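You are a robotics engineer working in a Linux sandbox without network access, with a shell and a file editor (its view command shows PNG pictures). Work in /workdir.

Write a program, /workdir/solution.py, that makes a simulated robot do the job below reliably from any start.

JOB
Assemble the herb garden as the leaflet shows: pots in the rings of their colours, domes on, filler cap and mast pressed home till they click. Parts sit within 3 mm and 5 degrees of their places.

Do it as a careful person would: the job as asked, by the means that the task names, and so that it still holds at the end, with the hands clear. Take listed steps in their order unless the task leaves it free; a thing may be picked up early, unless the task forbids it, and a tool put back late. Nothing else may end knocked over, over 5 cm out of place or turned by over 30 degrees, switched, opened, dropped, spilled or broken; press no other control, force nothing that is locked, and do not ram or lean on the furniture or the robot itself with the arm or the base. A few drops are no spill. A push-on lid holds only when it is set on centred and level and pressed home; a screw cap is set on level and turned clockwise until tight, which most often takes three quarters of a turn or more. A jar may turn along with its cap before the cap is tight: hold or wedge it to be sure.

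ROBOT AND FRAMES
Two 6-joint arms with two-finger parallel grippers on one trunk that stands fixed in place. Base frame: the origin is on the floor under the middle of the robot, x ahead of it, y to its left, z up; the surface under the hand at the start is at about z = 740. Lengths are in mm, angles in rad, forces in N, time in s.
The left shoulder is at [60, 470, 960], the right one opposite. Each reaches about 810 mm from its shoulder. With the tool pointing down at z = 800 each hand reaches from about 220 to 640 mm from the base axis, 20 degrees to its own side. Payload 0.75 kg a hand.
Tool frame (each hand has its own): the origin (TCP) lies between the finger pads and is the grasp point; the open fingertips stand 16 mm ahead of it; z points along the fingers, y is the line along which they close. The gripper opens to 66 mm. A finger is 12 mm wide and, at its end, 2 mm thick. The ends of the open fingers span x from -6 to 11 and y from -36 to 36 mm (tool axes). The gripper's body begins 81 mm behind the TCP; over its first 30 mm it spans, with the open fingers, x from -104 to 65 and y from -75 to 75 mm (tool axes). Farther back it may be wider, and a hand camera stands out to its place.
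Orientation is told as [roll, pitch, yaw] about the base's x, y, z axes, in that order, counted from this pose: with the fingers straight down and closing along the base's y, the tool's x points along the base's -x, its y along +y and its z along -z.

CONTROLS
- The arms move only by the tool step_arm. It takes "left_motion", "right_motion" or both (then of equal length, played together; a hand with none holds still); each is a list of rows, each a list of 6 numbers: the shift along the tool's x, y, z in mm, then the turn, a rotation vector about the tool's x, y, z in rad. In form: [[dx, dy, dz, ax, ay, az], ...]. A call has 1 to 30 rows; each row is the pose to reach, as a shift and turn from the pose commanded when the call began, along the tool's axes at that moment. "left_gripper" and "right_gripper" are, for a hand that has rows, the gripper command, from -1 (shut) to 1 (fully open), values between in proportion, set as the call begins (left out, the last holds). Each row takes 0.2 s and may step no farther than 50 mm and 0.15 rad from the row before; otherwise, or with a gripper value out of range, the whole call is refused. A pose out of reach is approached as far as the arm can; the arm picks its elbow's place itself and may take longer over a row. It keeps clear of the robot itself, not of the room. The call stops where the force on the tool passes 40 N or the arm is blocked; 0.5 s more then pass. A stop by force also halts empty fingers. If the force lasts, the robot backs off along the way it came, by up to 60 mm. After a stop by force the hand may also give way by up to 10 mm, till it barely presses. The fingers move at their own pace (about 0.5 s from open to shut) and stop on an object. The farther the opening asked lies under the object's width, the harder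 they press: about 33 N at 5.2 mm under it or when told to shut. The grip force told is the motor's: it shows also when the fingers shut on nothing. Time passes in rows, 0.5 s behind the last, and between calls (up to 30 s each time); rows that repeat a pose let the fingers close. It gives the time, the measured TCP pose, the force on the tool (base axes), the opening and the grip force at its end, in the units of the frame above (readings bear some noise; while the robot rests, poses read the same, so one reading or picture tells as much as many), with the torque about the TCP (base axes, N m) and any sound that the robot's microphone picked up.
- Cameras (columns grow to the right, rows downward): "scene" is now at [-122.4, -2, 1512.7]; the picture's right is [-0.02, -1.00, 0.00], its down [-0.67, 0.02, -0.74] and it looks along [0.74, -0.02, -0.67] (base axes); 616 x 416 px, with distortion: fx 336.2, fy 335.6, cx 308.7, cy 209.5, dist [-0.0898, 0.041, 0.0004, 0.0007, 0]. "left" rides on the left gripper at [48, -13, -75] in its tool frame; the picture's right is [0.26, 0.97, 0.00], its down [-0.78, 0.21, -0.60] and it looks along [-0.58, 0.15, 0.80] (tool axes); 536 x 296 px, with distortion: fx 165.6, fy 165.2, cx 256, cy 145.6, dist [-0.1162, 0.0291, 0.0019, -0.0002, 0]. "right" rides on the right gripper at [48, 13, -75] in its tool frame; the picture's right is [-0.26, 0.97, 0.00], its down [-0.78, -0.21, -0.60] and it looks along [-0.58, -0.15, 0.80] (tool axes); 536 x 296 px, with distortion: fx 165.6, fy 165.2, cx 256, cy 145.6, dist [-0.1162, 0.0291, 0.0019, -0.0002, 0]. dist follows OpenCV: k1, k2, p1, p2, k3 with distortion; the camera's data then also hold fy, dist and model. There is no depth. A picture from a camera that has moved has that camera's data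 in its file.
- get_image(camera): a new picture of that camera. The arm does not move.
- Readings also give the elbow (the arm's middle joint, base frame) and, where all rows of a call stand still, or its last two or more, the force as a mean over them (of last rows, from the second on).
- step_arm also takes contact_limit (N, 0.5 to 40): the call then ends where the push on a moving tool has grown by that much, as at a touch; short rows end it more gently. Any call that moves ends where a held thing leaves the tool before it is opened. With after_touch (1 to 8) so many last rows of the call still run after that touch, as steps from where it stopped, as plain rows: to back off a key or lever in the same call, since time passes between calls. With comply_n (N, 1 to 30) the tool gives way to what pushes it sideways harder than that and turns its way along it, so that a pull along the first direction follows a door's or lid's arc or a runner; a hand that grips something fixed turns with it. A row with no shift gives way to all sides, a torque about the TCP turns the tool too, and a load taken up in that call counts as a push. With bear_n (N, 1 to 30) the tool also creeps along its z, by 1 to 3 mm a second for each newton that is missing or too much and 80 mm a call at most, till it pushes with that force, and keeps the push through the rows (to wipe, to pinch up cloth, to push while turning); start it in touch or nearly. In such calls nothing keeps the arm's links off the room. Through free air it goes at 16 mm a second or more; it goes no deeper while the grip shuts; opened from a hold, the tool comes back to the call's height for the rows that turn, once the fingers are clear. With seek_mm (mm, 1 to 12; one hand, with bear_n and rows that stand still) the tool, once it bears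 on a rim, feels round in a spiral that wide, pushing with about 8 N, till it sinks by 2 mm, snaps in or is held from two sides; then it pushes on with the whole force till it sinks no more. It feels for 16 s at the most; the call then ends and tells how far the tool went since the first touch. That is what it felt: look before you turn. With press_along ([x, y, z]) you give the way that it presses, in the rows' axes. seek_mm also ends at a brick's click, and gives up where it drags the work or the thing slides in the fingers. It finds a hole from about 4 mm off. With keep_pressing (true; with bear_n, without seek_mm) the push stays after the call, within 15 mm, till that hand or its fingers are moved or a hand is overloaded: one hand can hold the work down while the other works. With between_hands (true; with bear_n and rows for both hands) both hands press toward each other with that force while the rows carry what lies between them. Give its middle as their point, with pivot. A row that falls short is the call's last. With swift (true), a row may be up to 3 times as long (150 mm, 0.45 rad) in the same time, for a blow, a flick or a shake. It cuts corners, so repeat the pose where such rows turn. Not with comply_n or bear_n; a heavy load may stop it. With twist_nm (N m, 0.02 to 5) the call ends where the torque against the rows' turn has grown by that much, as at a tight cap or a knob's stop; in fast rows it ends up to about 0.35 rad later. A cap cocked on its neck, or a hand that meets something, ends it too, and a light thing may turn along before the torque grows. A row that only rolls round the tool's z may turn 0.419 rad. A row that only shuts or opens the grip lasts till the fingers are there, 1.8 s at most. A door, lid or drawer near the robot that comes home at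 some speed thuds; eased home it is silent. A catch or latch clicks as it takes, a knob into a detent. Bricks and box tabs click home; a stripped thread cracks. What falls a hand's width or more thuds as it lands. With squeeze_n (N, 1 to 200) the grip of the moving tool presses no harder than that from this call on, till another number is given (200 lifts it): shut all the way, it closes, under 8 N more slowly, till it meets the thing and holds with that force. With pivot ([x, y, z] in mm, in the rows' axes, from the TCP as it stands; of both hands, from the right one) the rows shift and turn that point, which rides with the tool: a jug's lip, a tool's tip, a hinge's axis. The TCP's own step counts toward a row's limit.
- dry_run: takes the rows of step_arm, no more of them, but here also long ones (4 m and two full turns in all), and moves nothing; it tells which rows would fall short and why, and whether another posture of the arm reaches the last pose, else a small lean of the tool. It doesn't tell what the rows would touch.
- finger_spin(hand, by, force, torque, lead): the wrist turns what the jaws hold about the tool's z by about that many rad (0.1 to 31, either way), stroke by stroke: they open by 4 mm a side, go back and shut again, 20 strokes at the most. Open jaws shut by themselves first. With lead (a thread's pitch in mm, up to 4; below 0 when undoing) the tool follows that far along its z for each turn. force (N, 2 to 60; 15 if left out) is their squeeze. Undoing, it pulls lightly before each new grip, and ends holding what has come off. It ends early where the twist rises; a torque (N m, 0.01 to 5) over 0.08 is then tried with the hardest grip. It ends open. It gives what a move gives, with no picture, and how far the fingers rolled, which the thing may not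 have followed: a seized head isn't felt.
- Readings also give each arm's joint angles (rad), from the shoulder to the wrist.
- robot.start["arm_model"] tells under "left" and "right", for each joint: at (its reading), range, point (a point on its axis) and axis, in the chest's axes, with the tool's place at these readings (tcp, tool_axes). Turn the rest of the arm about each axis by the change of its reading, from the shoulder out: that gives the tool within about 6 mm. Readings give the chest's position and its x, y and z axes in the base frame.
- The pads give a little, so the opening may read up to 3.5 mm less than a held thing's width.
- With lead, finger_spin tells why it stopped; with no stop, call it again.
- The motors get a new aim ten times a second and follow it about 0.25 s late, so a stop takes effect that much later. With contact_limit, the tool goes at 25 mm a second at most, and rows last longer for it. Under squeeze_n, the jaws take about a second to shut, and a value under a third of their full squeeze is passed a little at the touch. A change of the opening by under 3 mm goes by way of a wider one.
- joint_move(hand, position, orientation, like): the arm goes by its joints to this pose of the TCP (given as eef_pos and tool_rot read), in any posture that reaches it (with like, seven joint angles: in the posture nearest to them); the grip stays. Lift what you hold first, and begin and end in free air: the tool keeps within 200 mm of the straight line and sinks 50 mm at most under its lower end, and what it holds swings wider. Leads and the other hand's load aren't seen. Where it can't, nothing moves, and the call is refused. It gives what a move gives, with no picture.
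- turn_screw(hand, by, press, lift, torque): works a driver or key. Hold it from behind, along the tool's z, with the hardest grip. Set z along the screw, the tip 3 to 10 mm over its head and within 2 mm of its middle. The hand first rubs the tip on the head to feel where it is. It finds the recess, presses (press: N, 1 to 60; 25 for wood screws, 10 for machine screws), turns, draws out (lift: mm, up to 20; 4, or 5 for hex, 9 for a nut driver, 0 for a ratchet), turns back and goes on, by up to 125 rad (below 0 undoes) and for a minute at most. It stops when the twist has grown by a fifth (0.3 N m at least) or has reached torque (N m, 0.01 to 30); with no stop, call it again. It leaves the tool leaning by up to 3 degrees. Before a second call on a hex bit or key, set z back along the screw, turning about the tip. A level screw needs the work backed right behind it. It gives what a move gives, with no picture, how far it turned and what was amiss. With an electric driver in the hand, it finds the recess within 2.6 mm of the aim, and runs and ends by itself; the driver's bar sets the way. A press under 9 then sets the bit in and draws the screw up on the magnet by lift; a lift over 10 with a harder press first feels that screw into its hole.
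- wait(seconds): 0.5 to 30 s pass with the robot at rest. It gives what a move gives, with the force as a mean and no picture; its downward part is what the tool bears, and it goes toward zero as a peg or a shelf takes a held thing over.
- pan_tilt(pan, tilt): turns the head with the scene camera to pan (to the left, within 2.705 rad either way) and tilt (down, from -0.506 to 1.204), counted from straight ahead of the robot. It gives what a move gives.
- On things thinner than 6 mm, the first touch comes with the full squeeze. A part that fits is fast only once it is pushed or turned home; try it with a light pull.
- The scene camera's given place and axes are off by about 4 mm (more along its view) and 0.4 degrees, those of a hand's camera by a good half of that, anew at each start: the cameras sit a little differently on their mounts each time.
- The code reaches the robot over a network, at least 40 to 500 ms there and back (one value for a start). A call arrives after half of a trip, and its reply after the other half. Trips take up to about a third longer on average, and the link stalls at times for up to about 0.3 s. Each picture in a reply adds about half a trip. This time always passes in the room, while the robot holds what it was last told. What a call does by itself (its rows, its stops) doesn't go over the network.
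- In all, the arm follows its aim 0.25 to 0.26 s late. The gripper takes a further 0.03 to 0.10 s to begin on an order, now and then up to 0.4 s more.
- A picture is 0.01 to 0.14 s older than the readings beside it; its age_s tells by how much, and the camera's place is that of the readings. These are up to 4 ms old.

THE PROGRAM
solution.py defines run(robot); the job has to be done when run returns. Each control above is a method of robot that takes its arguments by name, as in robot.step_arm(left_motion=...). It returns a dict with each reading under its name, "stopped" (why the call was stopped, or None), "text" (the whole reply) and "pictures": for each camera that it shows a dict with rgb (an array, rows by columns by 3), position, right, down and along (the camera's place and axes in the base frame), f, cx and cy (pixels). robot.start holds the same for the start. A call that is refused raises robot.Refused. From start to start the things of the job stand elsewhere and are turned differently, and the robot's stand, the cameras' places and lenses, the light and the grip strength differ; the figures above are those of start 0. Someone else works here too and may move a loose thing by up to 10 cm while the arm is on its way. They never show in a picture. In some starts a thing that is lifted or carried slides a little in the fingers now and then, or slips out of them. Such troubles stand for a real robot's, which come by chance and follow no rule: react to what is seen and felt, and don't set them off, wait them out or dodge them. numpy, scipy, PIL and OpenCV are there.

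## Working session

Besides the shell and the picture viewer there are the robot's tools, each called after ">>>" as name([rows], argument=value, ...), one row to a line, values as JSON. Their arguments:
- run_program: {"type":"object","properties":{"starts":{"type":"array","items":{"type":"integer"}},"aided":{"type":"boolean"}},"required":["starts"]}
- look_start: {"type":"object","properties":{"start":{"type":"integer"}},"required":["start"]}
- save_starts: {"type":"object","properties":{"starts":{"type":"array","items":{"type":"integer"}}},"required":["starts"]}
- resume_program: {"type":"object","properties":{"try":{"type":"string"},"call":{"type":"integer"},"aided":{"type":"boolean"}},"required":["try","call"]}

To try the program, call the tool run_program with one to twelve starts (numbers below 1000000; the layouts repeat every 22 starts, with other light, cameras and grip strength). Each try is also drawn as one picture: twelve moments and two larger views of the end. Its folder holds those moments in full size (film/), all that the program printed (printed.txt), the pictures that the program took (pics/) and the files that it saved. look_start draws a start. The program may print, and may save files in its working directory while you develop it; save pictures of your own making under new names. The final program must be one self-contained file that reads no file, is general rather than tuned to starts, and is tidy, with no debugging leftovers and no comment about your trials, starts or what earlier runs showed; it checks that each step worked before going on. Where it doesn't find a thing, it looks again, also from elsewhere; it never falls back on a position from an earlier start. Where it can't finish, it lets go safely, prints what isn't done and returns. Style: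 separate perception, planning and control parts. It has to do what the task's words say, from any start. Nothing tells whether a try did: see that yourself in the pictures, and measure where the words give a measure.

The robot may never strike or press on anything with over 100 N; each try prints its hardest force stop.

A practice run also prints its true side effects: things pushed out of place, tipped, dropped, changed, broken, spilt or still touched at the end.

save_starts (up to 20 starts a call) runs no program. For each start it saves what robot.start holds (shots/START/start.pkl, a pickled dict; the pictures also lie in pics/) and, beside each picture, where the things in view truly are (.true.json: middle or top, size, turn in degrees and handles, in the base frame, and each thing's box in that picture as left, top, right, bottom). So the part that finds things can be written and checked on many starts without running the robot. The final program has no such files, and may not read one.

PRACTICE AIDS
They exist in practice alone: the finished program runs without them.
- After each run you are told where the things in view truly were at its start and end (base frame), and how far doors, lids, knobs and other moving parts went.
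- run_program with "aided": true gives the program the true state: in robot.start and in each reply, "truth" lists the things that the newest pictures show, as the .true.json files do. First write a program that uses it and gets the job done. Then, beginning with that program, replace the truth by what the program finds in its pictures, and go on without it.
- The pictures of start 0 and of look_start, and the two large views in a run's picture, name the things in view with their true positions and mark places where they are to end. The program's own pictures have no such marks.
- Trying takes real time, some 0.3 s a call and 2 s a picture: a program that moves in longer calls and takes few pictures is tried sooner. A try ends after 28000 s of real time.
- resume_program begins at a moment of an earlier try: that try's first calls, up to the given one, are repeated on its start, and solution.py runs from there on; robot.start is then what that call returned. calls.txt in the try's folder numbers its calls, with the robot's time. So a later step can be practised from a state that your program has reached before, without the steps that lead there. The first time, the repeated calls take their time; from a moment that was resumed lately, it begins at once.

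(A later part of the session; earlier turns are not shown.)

```bash
cd /workdir; cat src/n_fitting.py src/p_job.py src/z_run.py
```

```text
PUSHES = (12, 12, 15, 15, 20, 25)


class Fitting:
    """Sets a held part on its seat, steering by the camera of this hand or of the other one."""

    UNSURE = slack_of(2.5, 2.0, 1.5, 1.5)
    DRIFT = slack_of(0.3, 0.6, 0.25, 0.25)

    def __init__(self, body, arm):
        self.body, self.layout, self.arm = body, body.layout, arm
        self.name, self.part = arm.cargo, PARTS[arm.cargo]
        self.eye = body.other(arm) if self.part.watch else arm
        self.posts = itertools.cycle(self.part.watch[1:] if self.part.watch else ())
        self.seat, self.held, self.slack = self.layout.seat(self.name), arm.held, self.UNSURE
        self.poise = 4.0 if self.part.clicks else 1.0 if self.part.loose else 0.0

    def offset(self):
        """The part's pose, counted from its seat."""
        return inv(self.seat) @ self.arm.tool @ self.held

    def height(self):
        return self.offset()[2, 3]

    def is_in(self):
        """Whether the part is too low to be resting on the rim of its seat."""
        return self.height() < (self.part.corner[2] if self.part.corner else self.part.entry) - 4

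    def stray(self, aim=(0, 0)):
        return norm(self.offset()[:2, 3] - aim)

    def tool_for(self, offset):
        return self.seat @ offset @ inv(self.held)

    def measure(self, touched=False):
        arm, part, watched = self.arm, self.part, self.eye is not self.arm
        if watched and touched:
            self.follow_slip()
        view, loose = self.eye.look(), slip_slack(arm.tool, self.held)
        hand = [(hand_shape(arm.opening), arm.tool)] if watched else []
        base = self.layout.sight(view, part.base, 3.0, hand + [(part.shape, arm.tool @ self.held)])
        if base is None:
            raise Setback(f"the {part.base} is not where it was")
        offset = self.offset()
        anchor = Fit(arm.tool @ self.held)
        if watched:
            anchor = base.carrying(part.seat @ offset, view.sight_slack(anchor.T[:3, 3]))
        slack = Fit(anchor.T, self.slack).loosened(0.4 * loose if touched else self.DRIFT).slack
        found = self.layout.track(view, self.name, anchor, slack, loose, hand)
        if found is None:
            raise Setback(f"the {self.name} is not seen in the hand")
        fit, anchored = found
        self.slack, self.held = fit.slack, inv(arm.tool) @ fit.T
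        self.seat = anchored @ inv(offset) if watched else base.T @ part.seat
        if not watched or tilt_of(inv(arm.held) @ self.held) > 6 * DEG:
            arm.held = self.held

    def measure_anew(self):
        """Measure from the watching hand's next viewpoint."""
        self.body.face(self.eye, apply(self.layout.seat(self.name), self.part.watch[0]), 200, *next(self.posts))
        self.measure()

    def follow_slip(self):
        """Let the holding hand's own camera tell whether the part has slid."""
        slip = self.body.check_hold(self.arm)
        if norm(apply(slip, PINCH) - PINCH) + 50 * norm(rotvec(slip[:3, :3])) > 4:
            self.held, self.slack = slip @ self.held, self.UNSURE

    def take_bearings(self):
        if self.part.watch:
            self.measure_anew()
            self.measure_anew()
            self.follow_slip()
        else:
            self.measure()

    def line_up(self, aim):
        """Come down in steps until the part hangs straight over the aim (x and y from its seat)."""
        for step, clear in enumerate((10, 4, 4, 4, 4, 4, 4, 4, 4, 4)):
            goal = self.tool_for(pose((*aim, self.part.entry + clear)))
            self.arm.steer(*([] if self.part.loose else [lifted(goal, 5)]), goal, step=8)
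            self.measure()
            if self.is_in():
                return
            allowed = (1.4 if self.part.loose else 0.8) + 0.1 * step
            if self.height() < self.part.entry + 8 and self.stray(aim) < allowed:
                if self.part.watch and not self.part.corner:
                    self.measure_anew()
                if self.stray(aim) < allowed + 0.2:
                    return
        if self.stray(aim) > 3:
            raise Setback(f"the {self.name} does not line up with its seat")

    def tuck_in(self, aim):
        """Dip one corner into the hole, push it against the walls, and level the part there."""
        x, y, lip = self.part.corner
        rise = min(10.0, abs(y) / 5)
        depth, inset, push = 2 + 0.6 * rise, 1.7 + 0.18 * rise, 1.7 + 0.13 * rise

        def tipped(height, outward, share):
            corner = np.r_[(x, y) + outward * np.sign((x, y)) + share * aim, lip + height]
            tilt = rot(share * rise / 2 * np.array([-1 / y, 1 / x, 0]))
            return self.tool_for(pose(corner, tilt) @ pose((-x, -y, 0)))

        dipped = tipped(-depth, -inset, 1)
        self.arm.glide(tipped(3, -inset, 1), dipped, dipped, tipped(-depth, push, 1),
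                       tipped(-min(depth + 3, lip - 1), push, 0), tipped(self.poise - lip, 0, 0), step=2.5)

    def insert(self, aim):
        """Lower the part into its seat, and on down while it is in but not deep; tells whether it went in."""
        part = self.part
        if part.corner:
            self.tuck_in(aim)
        else:
            self.arm.glide(self.tool_for(pose((*aim, part.entry - 11) if part.watch else Z * self.poise)), step=4)
        for extra in (0, 3, 6, 9):
            self.measure(touched=True)
            if self.height() < max(self.poise + 3.5, part.clicks * part.entry / 2):
                break
            if not self.is_in():
                return False
            self.arm.glide(self.tool_for(pose(Z * (self.poise - extra))), step=5)
        return True

    def centre(self):
        """Even out the play that a loose part has in its seat."""
        for _ in range(6):
            if not self.part.loose or (self.stray() < 0.9 and self.height() < self.poise + 2):
                break
            self.arm.steer(self.tool_for(pose(Z * self.poise)), step=8)
            self.measure()

    def press_home(self):
        for newtons in PUSHES:
            self.arm.press(max(self.height(), 0), newtons)
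            if self.arm.link.catch == "shut":
                return
            self.measure(touched=True)
            self.centre()
        raise Setback(f"the {self.name} does not click")

    def seat_part(self):
        """Where the part does not go in, aim against the last miss, and later also a little to each side."""
        self.take_bearings()
        miss = np.zeros(2)
        for probe in ((0, 0), (0, 0), (0, 0), (1.2, 0), (0, 1.2), (-1.2, 0), (0, -1.2)):
            aim = probe - np.clip(0.3 * miss, -1, 1)
            self.line_up(aim)
            if self.insert(aim):
                self.centre()
                return self.press_home() if self.part.clicks else None
            miss = self.offset()[:2, 3] - aim
            self.arm.glide(lifted(self.arm.tool, max(self.part.entry + 7 - self.height(), 4)), step=5)
        raise Setback(f"the {self.name} does not go in")


class Job:
    """The steps of the assembly, each tried anew after a setback."""

    ATTEMPTS = 6

    def __init__(self, robot):
        self.body = Body(robot)
        self.link, self.arms, self.layout = self.body.link, self.body.arms, self.body.layout

    # ---- taking a part

    def close_in(self, arm, name, grip):
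        """Bring the open fingers round a thing, steering by the hand's camera; gives its pose."""
        opening = min(grip_width(SHAPES[name], grip) + 24, 66)
        self.body.travel(arm, backed(self.layout.where[name] @ grip, 70), opening=opening)
        doubt = 7.0
        for distance in (22, 0, 0, 0, 0):
            fit = self.layout.sight(arm.look(), name, doubt)
            if fit is None or not fit.count:
                raise Setback(f"the {name} is not where it was")
            self.layout.correct(name, fit.T)
            goal, doubt = backed(fit.T @ grip, distance), 1.5
            if arm.miss(goal) < 2.2 or arm.in_touch:
                break
            arm.steer(goal, step=15)
        if arm.in_touch:
            arm.glide(lifted(arm.tool, 2))
        return fit.T

    def read_holder(self, arm):
        """The mast's own faces do not show how it is turned; its holder does."""
        self.body.face(arm, apply(self.layout.where["holder"], 20 * Z), 220, 0, 25)
        fit = self.layout.sight(arm.look(), "holder", 15)
        if fit is None:
            raise Setback("the mast's holder is not where it was")
        self.layout.correct("holder", fit.T)
        self.layout.put("mast", lifted(self.layout.where["holder"], 8))

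    def take(self, name):
        """Grip the part and lift it; tells whether it can be fitted from that grip."""
        part, arm, where = PARTS[name], self.arms[PARTS[name].hand], self.layout.where
        if name not in where:
            raise Setback(f"the {name} is not found")
        if name == "mast" and "holder" in where and norm((where[name] - lifted(where["holder"], 8))[:3, 3]) < 20:
            self.read_holder(arm)
        seat, room = self.layout.seat(name), self.body.room(arm, name)
        cost, grip = best_grip(part, where[name], seat, room)
        if cost == np.inf:
            grip = Regrasp(part, seat, room).next_grip(where[name])
        if grip is None:
            raise Setback(f"no way to hold the {name}")
        lies = self.close_in(arm, name, grip)
        held = squared(inv(arm.tool) @ lies, grip)
        self.layout.handled.add(name)
        arm.grip(0)
        if abs(arm.opening + 0.5 - grip_width(part.shape, grip)) > 5:
            raise Setback(f"the fingers did not close on the {name}")
        del where[name]
        arm.cargo, arm.held = name, held
        if part.clicks:
            self.link.catch = "open"
        arm.glide(lifted(arm.tool, 45), step=10)
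        self.body.check_hold(arm)
        sunk = part.shape.lowest(lies) + 45 - part.shape.lowest(arm.tool @ arm.held)
        if sunk > 8:
            arm.glide(lifted(arm.tool, sunk), step=10)
        return cost < np.inf

    def put_down(self, arm):
        """Set the held part on a clear spot of the table, where it is best taken anew."""
        self.body.check_hold(arm)
        name, plan = arm.cargo, Regrasp(PARTS[arm.cargo], self.layout.seat(arm.cargo), self.body.room(arm))
        place, tool = plan.next_place(arm.held)
        if tool is None:
            raise Setback(f"no room to put the {name} down")
        self.body.travel(arm, lifted(tool, 25))
        arm.steer(lifted(tool, 6), step=8)
        arm.glide(lifted(tool, -3), step=3)
        self.let_go(arm)
        self.layout.put(name, place)

    def take_to_fit(self, name):
        for _ in range(REGRASPS + 1):
            if self.take(name):
                return
            self.put_down(self.arms[PARTS[name].hand])
        raise Setback(f"no good grip on the {name}")

    # ---- fitting a part

    def carry_over(self, arm):
        """Bring the held part above its seat; a big one stops higher up first, in case it has slid."""
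        part, seat = PARTS[arm.cargo], self.layout.seat(arm.cargo)
        arm.held = arm.held @ inv(best_turn(part, seat, arm.held, self.body.room(arm))[1])
        above = lifted(seat, part.entry + HOVER)
        if part.watch:
            self.body.travel(arm, drawn_in(arm.side, lifted(above, 25) @ inv(arm.held), REACH - 10))
            self.body.check_hold(arm)
        self.body.travel(arm, above @ inv(arm.held))

    def clicked(self, name):
        return PARTS[name].clicks and self.link.catch == "shut"

    def let_go(self, arm):
        """Leave the held part where it is; one that has clicked home is fitted."""
        name, arm.cargo = arm.cargo, None
        self.layout.where[name] = arm.tool @ arm.held
        if self.clicked(name):
            self.layout.where[name] = self.layout.seat(name)
            self.layout.fitted.append(name)
        arm.release()

    def seen_offset(self, name, eye):
        """How a part that should be on its seat lies there, or None where it is not seen."""
        part, view, hand = PARTS[name], eye.look(), self.body.hands(eye)
        base = self.layout.sight(view, part.base, 3.0, hand)
        found = base and self.layout.track(view, name, base.carrying(part.seat, 0.2 * self.layout.PLAY),
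                                           slack_of(1.5, 1.5, 1.5, 1.5), slack_of(4, 4, 6, 4), hand)
        return inv(found[1]) @ found[0].T if found and found[0].support > 0.55 else None

    def check_seated(self, name, eye, turns=(None, -25, 25)):
        """Whether a view shows the part in its place; the turn None is the view from where the eye is."""
        seat = self.layout.where[name] = self.layout.seat(name)
        for turn in turns:
            if turn:
                self.body.face(eye, apply(seat, 20 * Z), 190, turn, 30)
            offset = self.seen_offset(name, eye)
            if offset is not None and norm(offset[:3, 3]) < 3.5 and tilt_of(offset) < 4 * DEG:
                self.layout.fitted.append(name)
                return True
        if offset is None:
            del self.layout.where[name]
        else:
            self.layout.where[name] = seat @ offset
        return False

    def fit_part(self, name):
        arm = self.arms[PARTS[name].hand]
        if arm.cargo is None:
            if name in self.layout.handled and not self.layout.on_table(name) and self.check_seated(name, arm, (-25, 25)):
                return
            self.take_to_fit(name)
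        self.carry_over(arm)
        fitting = Fitting(self.body, arm)
        fitting.seat_part()
        self.let_go(arm)
        if name not in self.layout.fitted and not self.check_seated(name, fitting.eye):
            raise Setback(f"the {name} does not sit right")

    def press_again(self):
        """Shut the catch that has sprung open, which is the one shut last."""
        name = [name for name in self.layout.fitted if name in PRESS_GRIPS][-1]
        part, arm = PARTS[name], self.arms[PARTS[name].hand]
        lies, room = self.layout.where[name], self.body.room(arm, name, "mast")
        cost, grip = easiest([turn @ grip for grip in PRESS_GRIPS[name] for turn in part.turns[::2]],
                             lambda g: taking_effort(arm.side, lies @ g, room, grip_width(part.shape, g) + 12))
        if cost == np.inf:
            raise Setback(f"no way to hold the {name}")
        self.close_in(arm, name, grip)
        arm.grip(0)
        for newtons in PUSHES:
            if self.link.catch == "open":
                arm.press(0, newtons)
        arm.release()
        if self.link.catch == "open":
            raise Setback(f"no click under the {name}")

    # ---- the trough

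    def draw_trough_near(self):
        """Draw the trough to where both arms reach all of it."""
        start = self.layout.where["trough"]
        goal = best_trough_place(start, self.layout.things("trough", *self.layout.fitted))
        if goal is start:
            return
        grips = {}
        for arm, sign in zip(self.arms.values(), (-1, 1)):
            room = self.body.room(arm, "trough")
            options = [grip for y in (-25, -40, -10) for grip in grips_at((133.5 * sign, y, 61), (15, 25, 35, 45), np.pi / 2)]
            grips[arm] = easiest(options, lambda g: sum(taking_effort(arm.side, T @ g, room, 34) for T in (start, goal)))[1]
            self.close_in(arm, "trough", grips[arm])
        for arm in grips:
            arm.grip(0)
        start = self.layout.where["trough"]
        way = straight(start, goal, 8)
        pull = 8 * unit((goal - start)[:3, 3])
        holds = {arm: inv(start) @ arm.tool for arm in grips}
        paths = {arm: follow(arm.side, arm.q, [T @ hold for T in way], 0.0) for arm, hold in holds.items()}
        if None in paths.values():
            raise Setback("the arms cannot draw the trough that way")
        play({arm: arm.rows(path, pull) for arm, path in paths.items()})
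        play({arm: arm.rows([arm.q], 0 * pull) for arm in grips})
        ends = [arm.tool @ inv(hold) for arm, hold in holds.items()]
        self.layout.put("trough", levelled(sum(ends) / 2, TABLE_Z))
        for arm in grips:
            arm.grip(30)
        for arm in grips:
            arm.glide(backed(arm.tool, 70), step=15)
        fit = self.layout.sight(arm.look(), "trough", 5)
        if fit is None:
            raise Setback("the trough did not follow the hands")
        self.layout.correct("trough", fit.T)

    # ---- setbacks

    def back_off(self, arm):
        """Take a hand out of touch, with what it still holds."""
        if arm.cargo and arm.opening < grip_width(SHAPES[arm.cargo], inv(arm.held)) / 2:
            arm.cargo = None
        if norm((arm.tool - arm.home)[:3, 3]) < 40:
            return
        if arm.cargo is None:
            arm.release()
        elif self.clicked(arm.cargo):
            self.let_go(arm)
        else:
            self.body.check_hold(arm)
            arm.glide(drawn_in(arm.side, lifted(arm.tool, PARTS[arm.cargo].entry + 10), REACH), step=8)

    def renew_grip(self, arm, anyway):
        """Put a held part down if it cannot be fitted as it is held, or anyway."""
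        if arm.cargo is None:
            return
        if anyway or best_turn(PARTS[arm.cargo], self.layout.seat(arm.cargo), arm.held, self.body.room(arm))[0] == np.inf:
            self.put_down(arm)

    def recover(self, regrip):
        """Take both hands out of the way after a setback; with regrip, empty them too."""
        moves = (lambda arm: self.link("wait", seconds=0.5), self.back_off,
                 lambda arm: self.renew_grip(arm, regrip), self.body.go_home)
        for move, arm in itertools.product(moves, self.arms.values()):
            try:
                move(arm)
            except SETBACKS as setback:
                print(f"While backing off: {setback}")

    def attempt(self, title, step):
        """Try a step until it works; tells whether it did."""
        for attempt in range(1, self.ATTEMPTS + 1):
            try:
                self.body.survey(("trough", "holder", title) if attempt > 1 else (), title != "calibration")
                step()
                for arm in self.arms.values():
                    self.body.go_home(arm)
                return True
            except SETBACKS as setback:
                print(f"{title}, attempt {attempt}: {setback}")
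                self.recover(regrip=attempt in (3, self.ATTEMPTS))
                if title in self.layout.fitted:
                    return True
        return False

    def secure(self):
        return self.link.catch != "open" or self.attempt("pressing home", self.press_again)

    def steps(self):
        steps = [(name, lambda name=name: self.fit_part(name)) for name in PARTS]
        steps.insert(1, ("drawing the trough near", self.draw_trough_near))
        return [("calibration", self.body.calibrate)] + steps

    def assemble(self):
        for arm in self.arms.values():
            arm.park()
        if all(self.attempt(*step) and self.secure() for step in self.steps()):
            return print("The herb garden is assembled.")
        undone = [name for name in PARTS if name not in self.layout.fitted]
        print("Not done:", ", ".join(undone + ["a catch is open"] * (self.link.catch == "open")))


def run(robot):
    Job(robot).assemble()
```

```bash
cd /workdir; cat src/a_geometry.py src/f_kinematics.py src/g_routes.py src/i_choices.py
```

```text
"""Assembles the herb garden: float, deck, filler cap, pots, domes, mast, lamp.

The file has five parts: geometry, part models, perception, planning, control.
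Lengths are in mm and angles in rad. A pose is a 4 x 4 matrix.
"""
import itertools
import re
from functools import cached_property

import cv2
import numpy as np
from numpy.linalg import inv
from scipy.linalg import block_diag
from scipy.spatial import ConvexHull
from scipy.spatial.distance import cdist
from scipy.spatial.transform import Rotation

# ======================================================================
# Geometry
# ======================================================================

TABLE_Z = 740.0
X, Y, Z = np.eye(3)
DEG = np.pi / 180
FINGERS_DOWN = np.diag([-1.0, 1, -1])


def norm(v):
    return float(np.linalg.norm(v))


def unit(v):
    v = np.asarray(v, float)
    return v / np.maximum(np.linalg.norm(v, axis=-1, keepdims=True), 1e-12)


def wrap(angle, period=2 * np.pi):
    return (angle + period / 2) % period - period / 2


def rot(vector):
    return cv2.Rodrigues(np.asarray(vector, float))[0]


def rotvec(matrix):
    return Rotation.from_matrix(matrix).as_rotvec()


def pose(position=(0, 0, 0), rotation=None):
    out = np.eye(4)
    out[:3, 3] = position
    if rotation is not None:
        out[:3, :3] = rotation
    return out


def upright(x, y, z=TABLE_Z, yaw=0.0):
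    return pose((x, y, z), rot(Z * yaw))


def leaning(position, heading, lean, spin=0.0):
    """A tool pose whose fingers lean from straight down toward the heading."""
    return pose(position, rot(Z * heading) @ rot(-Y * lean) @ rot(Z * spin) @ FINGERS_DOWN)


def apply(T, points):
    return np.asarray(points, float) @ T[:3, :3].T + T[:3, 3]


def shifted(T, vector):
    return pose(T[:3, 3] + vector, T[:3, :3])


def lifted(T, height):
    return shifted(T, Z * height)


def nudged(T, twist):
    """T shifted by twist[:3] and turned about its origin by twist[3:] (outer axes)."""
    return pose(T[:3, 3] + twist[:3], rot(twist[3:]) @ T[:3, :3])


def twist_between(A, B):
    return np.r_[B[:3, 3] - A[:3, 3], rotvec(B[:3, :3] @ A[:3, :3].T)]


def yaw_of(T):
    return float(np.arctan2(T[1, 0] - T[0, 1], T[0, 0] + T[1, 1]))


def tilt_of(T):
    return float(np.arccos(np.clip(T[2, 2], -1, 1)))


def levelled(T, z=None):
    return upright(T[0, 3], T[1, 3], T[2, 3] if z is None else z, yaw_of(T))


def slid(T, target):
    """T after a level shift and a turn about the vertical have brought it to the target."""
    return pose((*target[:2, 3], T[2, 3]), rot(Z * twist_between(T, target)[5]) @ T[:3, :3])


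def slack_of(shift, lift, tilt, yaw):
    """The root covariance of a pose from spreads in mm and degrees."""
    return np.diag([shift, shift, lift, tilt * DEG, tilt * DEG, yaw * DEG])


def turn_between(a, b):
    """The smallest rotation that takes direction a to direction b."""
    axis = np.cross(a, b)
    return rot(unit(axis) * np.arctan2(norm(axis), a @ b))


def lattice(xs, ys, zs):
    return np.array(list(itertools.product(xs, ys, zs)), float)


def hoop(radius, z, centre=(0, 0)):
    return [(centre[0] + radius * np.cos(a), centre[1] + radius * np.sin(a), z) for a in np.arange(10) * np.pi / 5]


class Solid:
    """A convex body, given by points on it."""

    def __init__(self, points):
        self.points = np.asarray(points, float)
        planes = ConvexHull(self.points).equations
        self.planes = planes[np.unique(planes.round(4), axis=0, return_index=True)[1]]

    def distance(self, points):
        """A lower bound of each point's distance; below zero inside."""
        return (self.planes[:, :3] @ points.T + self.planes[:, 3:]).max(0)

    def hides(self, points, eye, grow):
        start = self.planes[:, :3] @ eye + self.planes[:, 3] - grow
        rate = (points - eye) @ self.planes[:, :3].T
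        rate = np.where(np.abs(rate) < 1e-9, 1e-9, rate)
        crossing = -start / rate
        enter = np.where(rate < 0, crossing, 0.0).max(1).clip(0)
        leave = np.where(rate > 0, crossing, 1.0).min(1).clip(None, 1)
        return enter < leave


def box(xs, ys, zs):
    return Solid(lattice(xs, ys, zs))


def lathe(profile, centre=(0, 0)):
    """The convex body of revolution through the (radius, height) pairs."""
    turns = np.arange(16) * np.pi / 8
    return Solid([(centre[0] + r * np.cos(a), centre[1] + r * np.sin(a), z)
                  for r, z in profile for a in turns])


# ======================================================================
# Planning
# ======================================================================

SHOULDER = {"left": np.array([60.0, 470.0, 960.0]), "right": np.array([60.0, -470.0, 960.0])}
UPPER_ARM = np.array([60.0, 0.0, 300.0])
FOREARM = 300.0
HAND = 200.0
FLANGE = np.array([[0.0, 0, 1], [0, 1, 0], [-1, 0, 0]])
JOINT_LOW = np.array([-3.05, -1.81, 0.035, -3.05, -1.83, -3.05])
JOINT_HIGH = np.array([3.05, 1.22, 3.10, 3.05, 2.19, 3.05])


def chain(side, q):
    """The tool's pose, and each joint's point and axis, at the joint angles q."""
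    hand = 1.0 if side == "right" else -1.0
    steps = ((hand * Z, 0.0, 0 * X), (Y, 0.0, UPPER_ARM), (Y, -np.pi / 2, FOREARM * X),
             (hand * X, 0.0, 0 * X), (Y, 0.0, 0 * X), (hand * X, 0.0, HAND * X))
    place, turn, points, axes = SHOULDER[side], np.eye(3), [], []
    for angle, (axis, zero, link) in zip(q, steps):
        points.append(place)
        axes.append(turn @ axis)
        turn = turn @ rot(axis * (angle + zero))
        place = place + turn @ link
    return pose(place, turn @ FLANGE), np.array(points), np.array(axes)


def arm_jacobian(side, q):
    tool, points, axes = chain(side, q)
    return np.vstack([np.cross(axes, tool[:3, 3] - points).T, axes.T])


def joint_angles(side, tool, near):
    """The joint angles nearest to `near` that reach the pose, or None."""
    hand = 1.0 if side == "right" else -1.0
    wrist = tool[:3, 3] - HAND * tool[:3, 2] - SHOULDER[side]
    upper, span = norm(UPPER_ARM), norm(wrist)
    if not 100 < span < upper + FOREARM:
        return None
    crook = np.arctan2(UPPER_ARM[0], UPPER_ARM[2])
    bend = np.arccos((span ** 2 - upper ** 2 - FOREARM ** 2) / (2 * upper * FOREARM))
    lean = np.arctan2(norm(wrist[:2]), wrist[2]) - np.arctan2(FOREARM * np.sin(bend), upper + FOREARM * np.cos(bend))
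    heading = np.arctan2(wrist[1], wrist[0])
    m = (rot(Z * heading) @ rot(Y * (lean + bend - np.pi / 2))).T @ tool[:3, :3] @ FLANGE.T
    options = [np.array([hand * heading, lean - crook, bend + crook,
                         hand * np.arctan2(flip * m[1, 0], -flip * m[2, 0]),
                         flip * np.arccos(np.clip(m[0, 0], -1, 1)),
                         hand * np.arctan2(flip * m[0, 1], flip * m[0, 2])]) for flip in (1, -1)]
    q = min(options, key=lambda option: norm(option - near))
    return q if (q > JOINT_LOW).all() and (q < JOINT_HIGH).all() else None


def gravity_torque(side, q, load=0.0):
    """Roughly what each joint bears (N m) of the arm's weight and of a load (N) at the tool."""
    tool, points, axes = chain(side, q)
    weights = ((2, (points[1] + points[2]) / 2, 8.0), (3, (points[2] + points[3]) / 2, 8.0),
               (6, apply(tool, (-15, 0, -115)), 7.0), (6, tool[:3, 3], load))
    torque = np.zeros(6)
    for carriers, place, newtons in weights:
        torque[:carriers] += (np.cross(place - points, -Z * newtons) * axes).sum(1)[:carriers] / 1000
    return torque


REACH = 597.0
EASY_REACH = 575.0
CRUISE_Z = TABLE_Z + 125


def bearing(side, point):
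    return float(np.arctan2(*(point[:2] - SHOULDER[side][:2])[::-1]))


def stretch(side, tool):
    return norm(tool[:3, 3] - HAND * tool[:3, 2] - SHOULDER[side])


def posture(side, tool, near=np.array([0.0, 0, 1.5, 0, 1.2, 0]), spare=1.0):
    """Joint angles for the pose that keep some reserve (spare from 0 to 1) to the arm's limits, or None."""
    wrist = tool[:3, 3] - HAND * tool[:3, 2] - SHOULDER[side]
    if not 250 + 30 * spare < norm(wrist) < REACH + 7 * (1 - spare) or norm(wrist[:2]) < 170 + 30 * spare:
        return None
    q = joint_angles(side, tool, near)
    if q is None or abs(q[4]) < 0.1 * spare or np.minimum(q - JOINT_LOW, JOINT_HIGH - q).min() < 0.03 * spare:
        return None
    return q


def drawn_in(side, tool, limit=EASY_REACH, least=0.0):
    """The pose, shifted level toward the shoulder as far as it takes to reach it."""
    wrist = tool[:3, 3] - HAND * tool[:3, 2] - SHOULDER[side]
    excess = norm(wrist[:2]) - np.sqrt(max(limit ** 2 - wrist[2] ** 2, 1.0))
    return shifted(tool, -max(excess, least) * unit(wrist * (1, 1, 0)))


def viewpoint(side, target, distance, heading, lean, spin=0.0, aim=18 * DEG):
    """A tool pose whose camera has the target in the clear, ahead of the fingers."""
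    tool = leaning((0, 0, 0), heading, lean, spin)
    camera = np.array([48, 13 if side == "right" else -13, -75])
    return drawn_in(side, shifted(tool, target - apply(tool, camera + distance * (rot(-Y * aim) @ Z))))


def straight(start, goal, step=25.0):
    """The poses after the start on the straight way to the goal."""
    twist = twist_between(start, goal)
    count = int(max(1, np.ceil(norm(twist[:3]) / step), np.ceil(norm(twist[3:]) / (0.004 * step))))
    return [nudged(start, twist * k / count) for k in range(1, count + 1)]


def follow(side, q, poses, spare=1.0):
    """The joint angles that go through the poses without a jump, or None."""
    path = []
    for tool in poses:
        following = posture(side, tool, q, spare)
        if following is None or np.abs(following - q).max() > 0.45:
            return None
        path.append(q := following)
    return path


def finger_points():
    lines = [((x0, y0, 15.6), (x1, y1, z1)) for x0, x1, z1 in ((-3, -25, -52), (3.6, 0, -48), (9.5, 21, -40))
             for y0, y1 in ((0, 5.5), (3.2, 26.5))]
    blade = np.vstack([np.linspace(a, b, 9) for a, b in lines])
    return np.vstack([blade, lattice((-20, 3, 26), (7, 26.5), (-55, -70))])


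FINGER_POINTS = finger_points()
HAND_BALLS = np.array([(x, y, -96, 17) for x in (-25, 0, 25) for y in np.linspace(-60, 60, 6)]
                      + [(48, y, -86, 19) for y in (-13, 13)]
                      + [(x, y, z, 20) for x in (-55, -85) for y in (-12, 12) for z in (-100, -130)]
                      + [(0, 0, -140, 45), (0, 0, -195, 45)], float)


def arm_balls(side, q, opening, cargo=None):
    """Rows of x, y, z and radius that cover the arm and its cargo (points in the tool frame)."""
    tool, points, _ = chain(side, q)
    finger = FINGER_POINTS + Y * opening / 2
    dots = np.vstack([finger, finger * (1, -1, 1)] + ([] if cargo is None else [cargo]))
    links = np.vstack([np.linspace(points[1], points[2], 5)[1:], np.linspace(points[2], points[3], 6)])
    return np.vstack([np.c_[apply(tool, dots), np.zeros(len(dots))],
                      np.c_[apply(tool, HAND_BALLS[:, :3]), HAND_BALLS[:, 3]],
                      np.c_[links, np.full(len(links), 42.0)]])


def clearance(things, centres, radii=0.0):
    """How far each ball is from the posed shapes, up to 50 mm."""
    radii = np.broadcast_to(radii, len(centres))
    gap = np.full(len(centres), 50.0)
    for shape, T in things:
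        (low, high), local = shape.bounds, apply(inv(T), centres)
        near = np.flatnonzero(np.maximum.reduce([*(low - local).T, *(local - high).T]) < radii + 50)
        if len(near):
            distance = np.min([solid.distance(local[near]) for solid in shape.solids], axis=0)
            gap[near] = np.minimum(gap[near], distance - radii[near])
    return gap


class Room:
    """What an arm must keep clear of: the table, its own stand, posed shapes and the other arm."""

    def __init__(self, things, other_arm):
        self.things = things + [(STAND, np.eye(4))]
        self.other_arm = other_arm[other_arm[:, 3] > 0]

    def gaps(self, balls):
        """The least clearance of each set of balls."""
        balls = np.asarray(balls)
        centres, radii = balls[..., :3].reshape(-1, 3), balls[..., 3].ravel()
        apart = (cdist(centres, self.other_arm[:, :3]) - self.other_arm[:, 3]).min(1) - 15
        gap = np.minimum(clearance(self.things, centres, radii), np.minimum(apart, centres[:, 2] - TABLE_Z) - radii)
        return gap.reshape(len(balls), -1).min(1)


def leg(side, q, last):
    """Joint angles on to the last: on the straight way, or by the joints where the wrist would turn over on it."""
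    path = follow(side, q, straight(chain(side, q)[0], chain(side, last)[0]), 0.5)
    if path is None or not np.allclose(path[-1], last):
        path = list(np.linspace(q, last, 2 + int(np.abs(last - q).max() / 0.07))[1:])
    return path


def route(side, q, goal, room, opening, cargo=None, margin=30.0):
    """Joint angles along a way to the goal that keeps clear of the room, or None."""
    start, last = chain(side, q)[0], posture(side, goal, spare=0.5)
    if last is None:
        return None
    near = norm((goal - start)[:2, 3]) < 60
    ways = [[last]] if near or min(start[2, 3], goal[2, 3]) > CRUISE_Z else []
    lifts = [(rise, back) for rise in (0, 40, 80, 130, 200, 280) for back in (0, 60, 140)]
    for rise, back in sorted(lifts, key=lambda lift: lift[0] + 1.5 * lift[1]):
        height = min(max(start[2, 3], goal[2, 3], 0 if near else CRUISE_Z) + rise, 1120)
        above = [posture(side, drawn_in(side, lifted(T, max(height - T[2, 3], 0)), REACH - 10, back), like, 0.5)
                 for T, like in ((start, q), (goal, last))]
        ways += [[above[1], last], [above[0], last], above + [last]]
    first_gap, last_gap = room.gaps([arm_balls(side, end, opening, cargo) for end in (q, last)])
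    best, least_lack = None, 0.6
    for way in ways:
        if any(stop is None for stop in way):
            continue
        path = [q]
        for stop in way:
            path += leg(side, path[-1], stop)
        dense = np.array([p for a, b in zip(path, path[1:]) for p in ((a + b) / 2, b)])
        balls = np.array([arm_balls(side, p, opening, cargo) for p in dense])
        tips = balls[:, 0, :3]
        near_start = first_gap - 2 + 0.15 * np.linalg.norm(tips - apply(start, FINGER_POINTS[0] + Y * opening / 2), axis=1)
        near_goal = last_gap - 2 + 0.15 * np.linalg.norm(tips - tips[-1], axis=1)
        wanted = np.minimum(margin, np.minimum(near_start, near_goal))
        lack = ((wanted - room.gaps(balls)) / np.maximum(wanted, 4.0)).max()
        if lack <= 0:
            return path[1:]
        if lack < least_lack:
            best, least_lack = path[1:], lack
    return best


HOVER = 22.0
REGRASPS = 4


def backed(tool, distance):
    """The pose on the way in to a grip, which runs between straight down and along the fingers."""
    return shifted(tool, distance * unit(Z - tool[:3, 2]))


def effort(side, poses, room, opening):
    """How awkward the poses are for the arm; infinite if one is out of reach or touches something."""
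    postures = [posture(side, poses[0])]
    if postures[0] is None or follow(side, postures[0], straight(poses[0], poses[-1])) is None:
        return np.inf
    postures += [posture(side, tool, postures[0]) for tool in poses[1:]]
    if any(q is None for q in postures):
        return np.inf
    gap = room.gaps([arm_balls(side, q, opening) for q in postures]).min()
    q, wrist_bend = postures[0], min(abs(q[4]) for q in postures)
    strain = (max(max(stretch(side, tool) for tool in poses) - 540, 0) / 25) ** 2 + (max(q[1] - 1.02, 0) / 0.06) ** 2
    return np.inf if gap < 0.5 else strain + 8 * np.exp(-gap / 4) + 0.4 * (q[3] ** 2 + q[5] ** 2) + 0.1 / wrist_bend ** 2


def easiest(options, cost):
    """The least cost and the option that has it."""
    costs = [cost(option) for option in options]
    return min(costs), options[int(np.argmin(costs))]


def taking_effort(side, tool, room, opening):
    return effort(side, [tool, lifted(tool, 45), backed(tool, 20), backed(tool, 45), backed(tool, 70)], room, opening)


def best_turn(part, seat, held, room):
    """The effort and the turn of the part with which it is best set on its seat."""
    def cost(turn):
        tool = seat @ turn @ inv(held)
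        return effort(part.hand, [tool, backed(tool, 20), backed(tool, 50), lifted(tool, part.entry + HOVER)],
                      room, grip_width(part.shape, inv(held)) + 8)

    return easiest(part.turns, cost)


def best_grip(part, lies, seat, room):
    """The effort and the tool's pose in the part's frame that serve best both to take it and to set it."""
    plans = []
    for rank, grip in enumerate(part.grips):
        opening = grip_width(part.shape, grip) + 12
        taking, turn = easiest(part.turns, lambda t: taking_effort(part.hand, lies @ t @ grip, room, opening))
        plans.append((0.4 * rank + taking + best_turn(part, seat, inv(grip), room)[0], turn @ grip))
        if plans[-1][0] < 0.4 * rank + 1.0:
            break
    return min(plans, key=lambda plan: plan[0])


def best_viewpoint(side, target, distance, turn, lean, room):
    """A clear viewpoint near the one that is turned so far from the arm's own bearing."""
    def candidate(change):
        extra_turn, extra_lean, extra_distance = change
        return viewpoint(side, target, distance + extra_distance,
                         bearing(side, target) + turn + extra_turn * DEG, lean + extra_lean * DEG)

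    def cost(change):
        q = posture(side, candidate(change))
        gap = -1 if q is None else room.gaps([arm_balls(side, q, 66)])[0]
        return np.inf if gap < 12 else norm(np.divide(change, (15, 10, 20))) + max(30 - gap, 0) / 4

    least, change = easiest(list(itertools.product((0, -15, 15, -30, 30), (0, -10, 10, 20), (0, 20, 45, 80))), cost)
    return None if least == np.inf else candidate(change)


def clear_spots(side, room, count=4):
    """The roomiest spots of the table within easy reach, some way apart."""
    spots = np.array([SHOULDER[side] * (1, 1, 0) + (reach * np.cos(angle), reach * np.sin(angle), TABLE_Z + 20)
                      for reach in (430, 480, 380, 530, 330, 580) for angle in np.arange(-1.1, 1.15, 0.1)])
    spots, chosen = spots[np.abs(spots[:, 1]) < 450], []
    for spot in spots[np.argsort(-clearance(room.things, spots, 100.0), kind="stable")]:
        if all(norm(spot - other) > 110 for other in chosen):
            chosen.append(spot)
    return chosen[:count]


class Regrasp:
    """Plans how a part that cannot be fitted as it lies is set down anew, several times over if need be.

    For each grip and each place on the table it works out the effort that still lies ahead from there.
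    """

    def __init__(self, part, seat, room):
        self.part, self.room, self.grips = part, room, part.grips + part.spare_grips
        outline = part.shape.hull_points()
        stops = [(upright(*spot[:2], 0, yaw * DEG) @ part.shape.resting(tilt), 5 + 2 * rank)
                 for spot in clear_spots(part.hand, room) for yaw in range(0, 360, 30)
                 for rank, tilt in enumerate(part.tilts)]
        stops = [stop for stop in stops if clearance(room.things, apply(stop[0], outline)).min() > 20]
        self.places, tolls = [place for place, _ in stops], [toll for _, toll in stops]
        quarter_turns = part.turns[::max(len(part.turns) // 4, 1)]
        reaching = np.reshape([self.best_tool(place, grip, quarter_turns[:4 if abs(place[2, 2]) < 0.9 else 1])[0]
                               for place in self.places for grip in self.grips], (-1, len(self.grips)))
        self.after_grip = np.r_[[rank / 2 + best_turn(part, seat, inv(grip), room)[0]
                                 for rank, grip in enumerate(part.grips)], [np.inf] * len(part.spare_grips)]
        for _ in range(REGRASPS):
            self.after_place = tolls + (reaching + self.after_grip).min(1)
            self.after_grip = np.vstack([self.after_grip, reaching + self.after_place[:, None]]).min(0)

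    def best_tool(self, place, grip, turns):
        """The effort and the tool's pose with which the part is best gripped like that at the place."""
        tools = [place @ turn @ grip for turn in turns]
        from_above = [tool for tool in tools if tool[2, 2] < -0.4 and abs(tool[2, 1]) < 0.55]
        if not from_above:
            return np.inf, None
        opening = grip_width(self.part.shape, grip) + 12
        return easiest(from_above, lambda tool: taking_effort(self.part.hand, tool, self.room, opening))

    def next_grip(self, lies):
        """The tool's pose in the part's frame by which to take it, or None."""
        options = [self.best_tool(lies, grip, self.part.turns) for grip in self.grips]
        costs = self.after_grip + [cost for cost, _ in options]
        return inv(lies) @ options[costs.argmin()][1] if costs.min() < np.inf else None

    def next_place(self, held):
        """The place where to set the held part down and the tool's pose for it; any place, if none leads on."""
        best, least = (None, None), np.inf
        for place, ahead in sorted(zip(self.places, self.after_place.clip(0, 200)), key=lambda pair: pair[1]):
            if ahead < least:
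                cost, tool = self.best_tool(place, inv(held), self.part.turns)
                if ahead + cost < least:
                    best, least = (place, tool), ahead + cost
        return best


def farthest_reach(trough):
    """The most that an arm must stretch to fit a part with the trough standing there."""
    where, most = {"trough": trough}, 0.0
    for name, part in PARTS.items():
        where[name] = where[part.base] @ part.seat
        above = lifted(where[name], part.entry + HOVER)
        turns = part.turns[::max(len(part.turns) // 8, 1)]
        most = max(most, min(stretch(part.hand, above @ turn @ grip) for turn in turns for grip in part.grips[:2]))
    return most


def best_trough_place(start, things):
    """Where to draw the trough so that both arms reach all of it and it touches nothing on its way."""
    outline = TROUGH.hull_points()

    def cost(goal):
        twist = twist_between(start, goal)
        return (max(farthest_reach(goal) - 545, 0) / 10) ** 2 + norm(twist[:3]) / 80 + (twist[5] / (15 * DEG)) ** 2

    def crowding(goal):
        way = np.vstack([apply(T, outline) for T in straight(start, goal, 40)])
        return (max(22 - clearance(things, way).min(), 0) / 4) ** 2

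    goals = [upright(x, y, TABLE_Z, yaw * DEG)
             for x in range(360, 431, 14) for y in range(-50, 31, 10) for yaw in range(-114, -83, 6)]
    best, least = start, cost(start)
    for own, goal in sorted(((cost(goal), goal) for goal in goals), key=lambda pair: pair[0]):
        if own < least and own + crowding(goal) < least:
            best, least = goal, own + crowding(goal)
    return best
```

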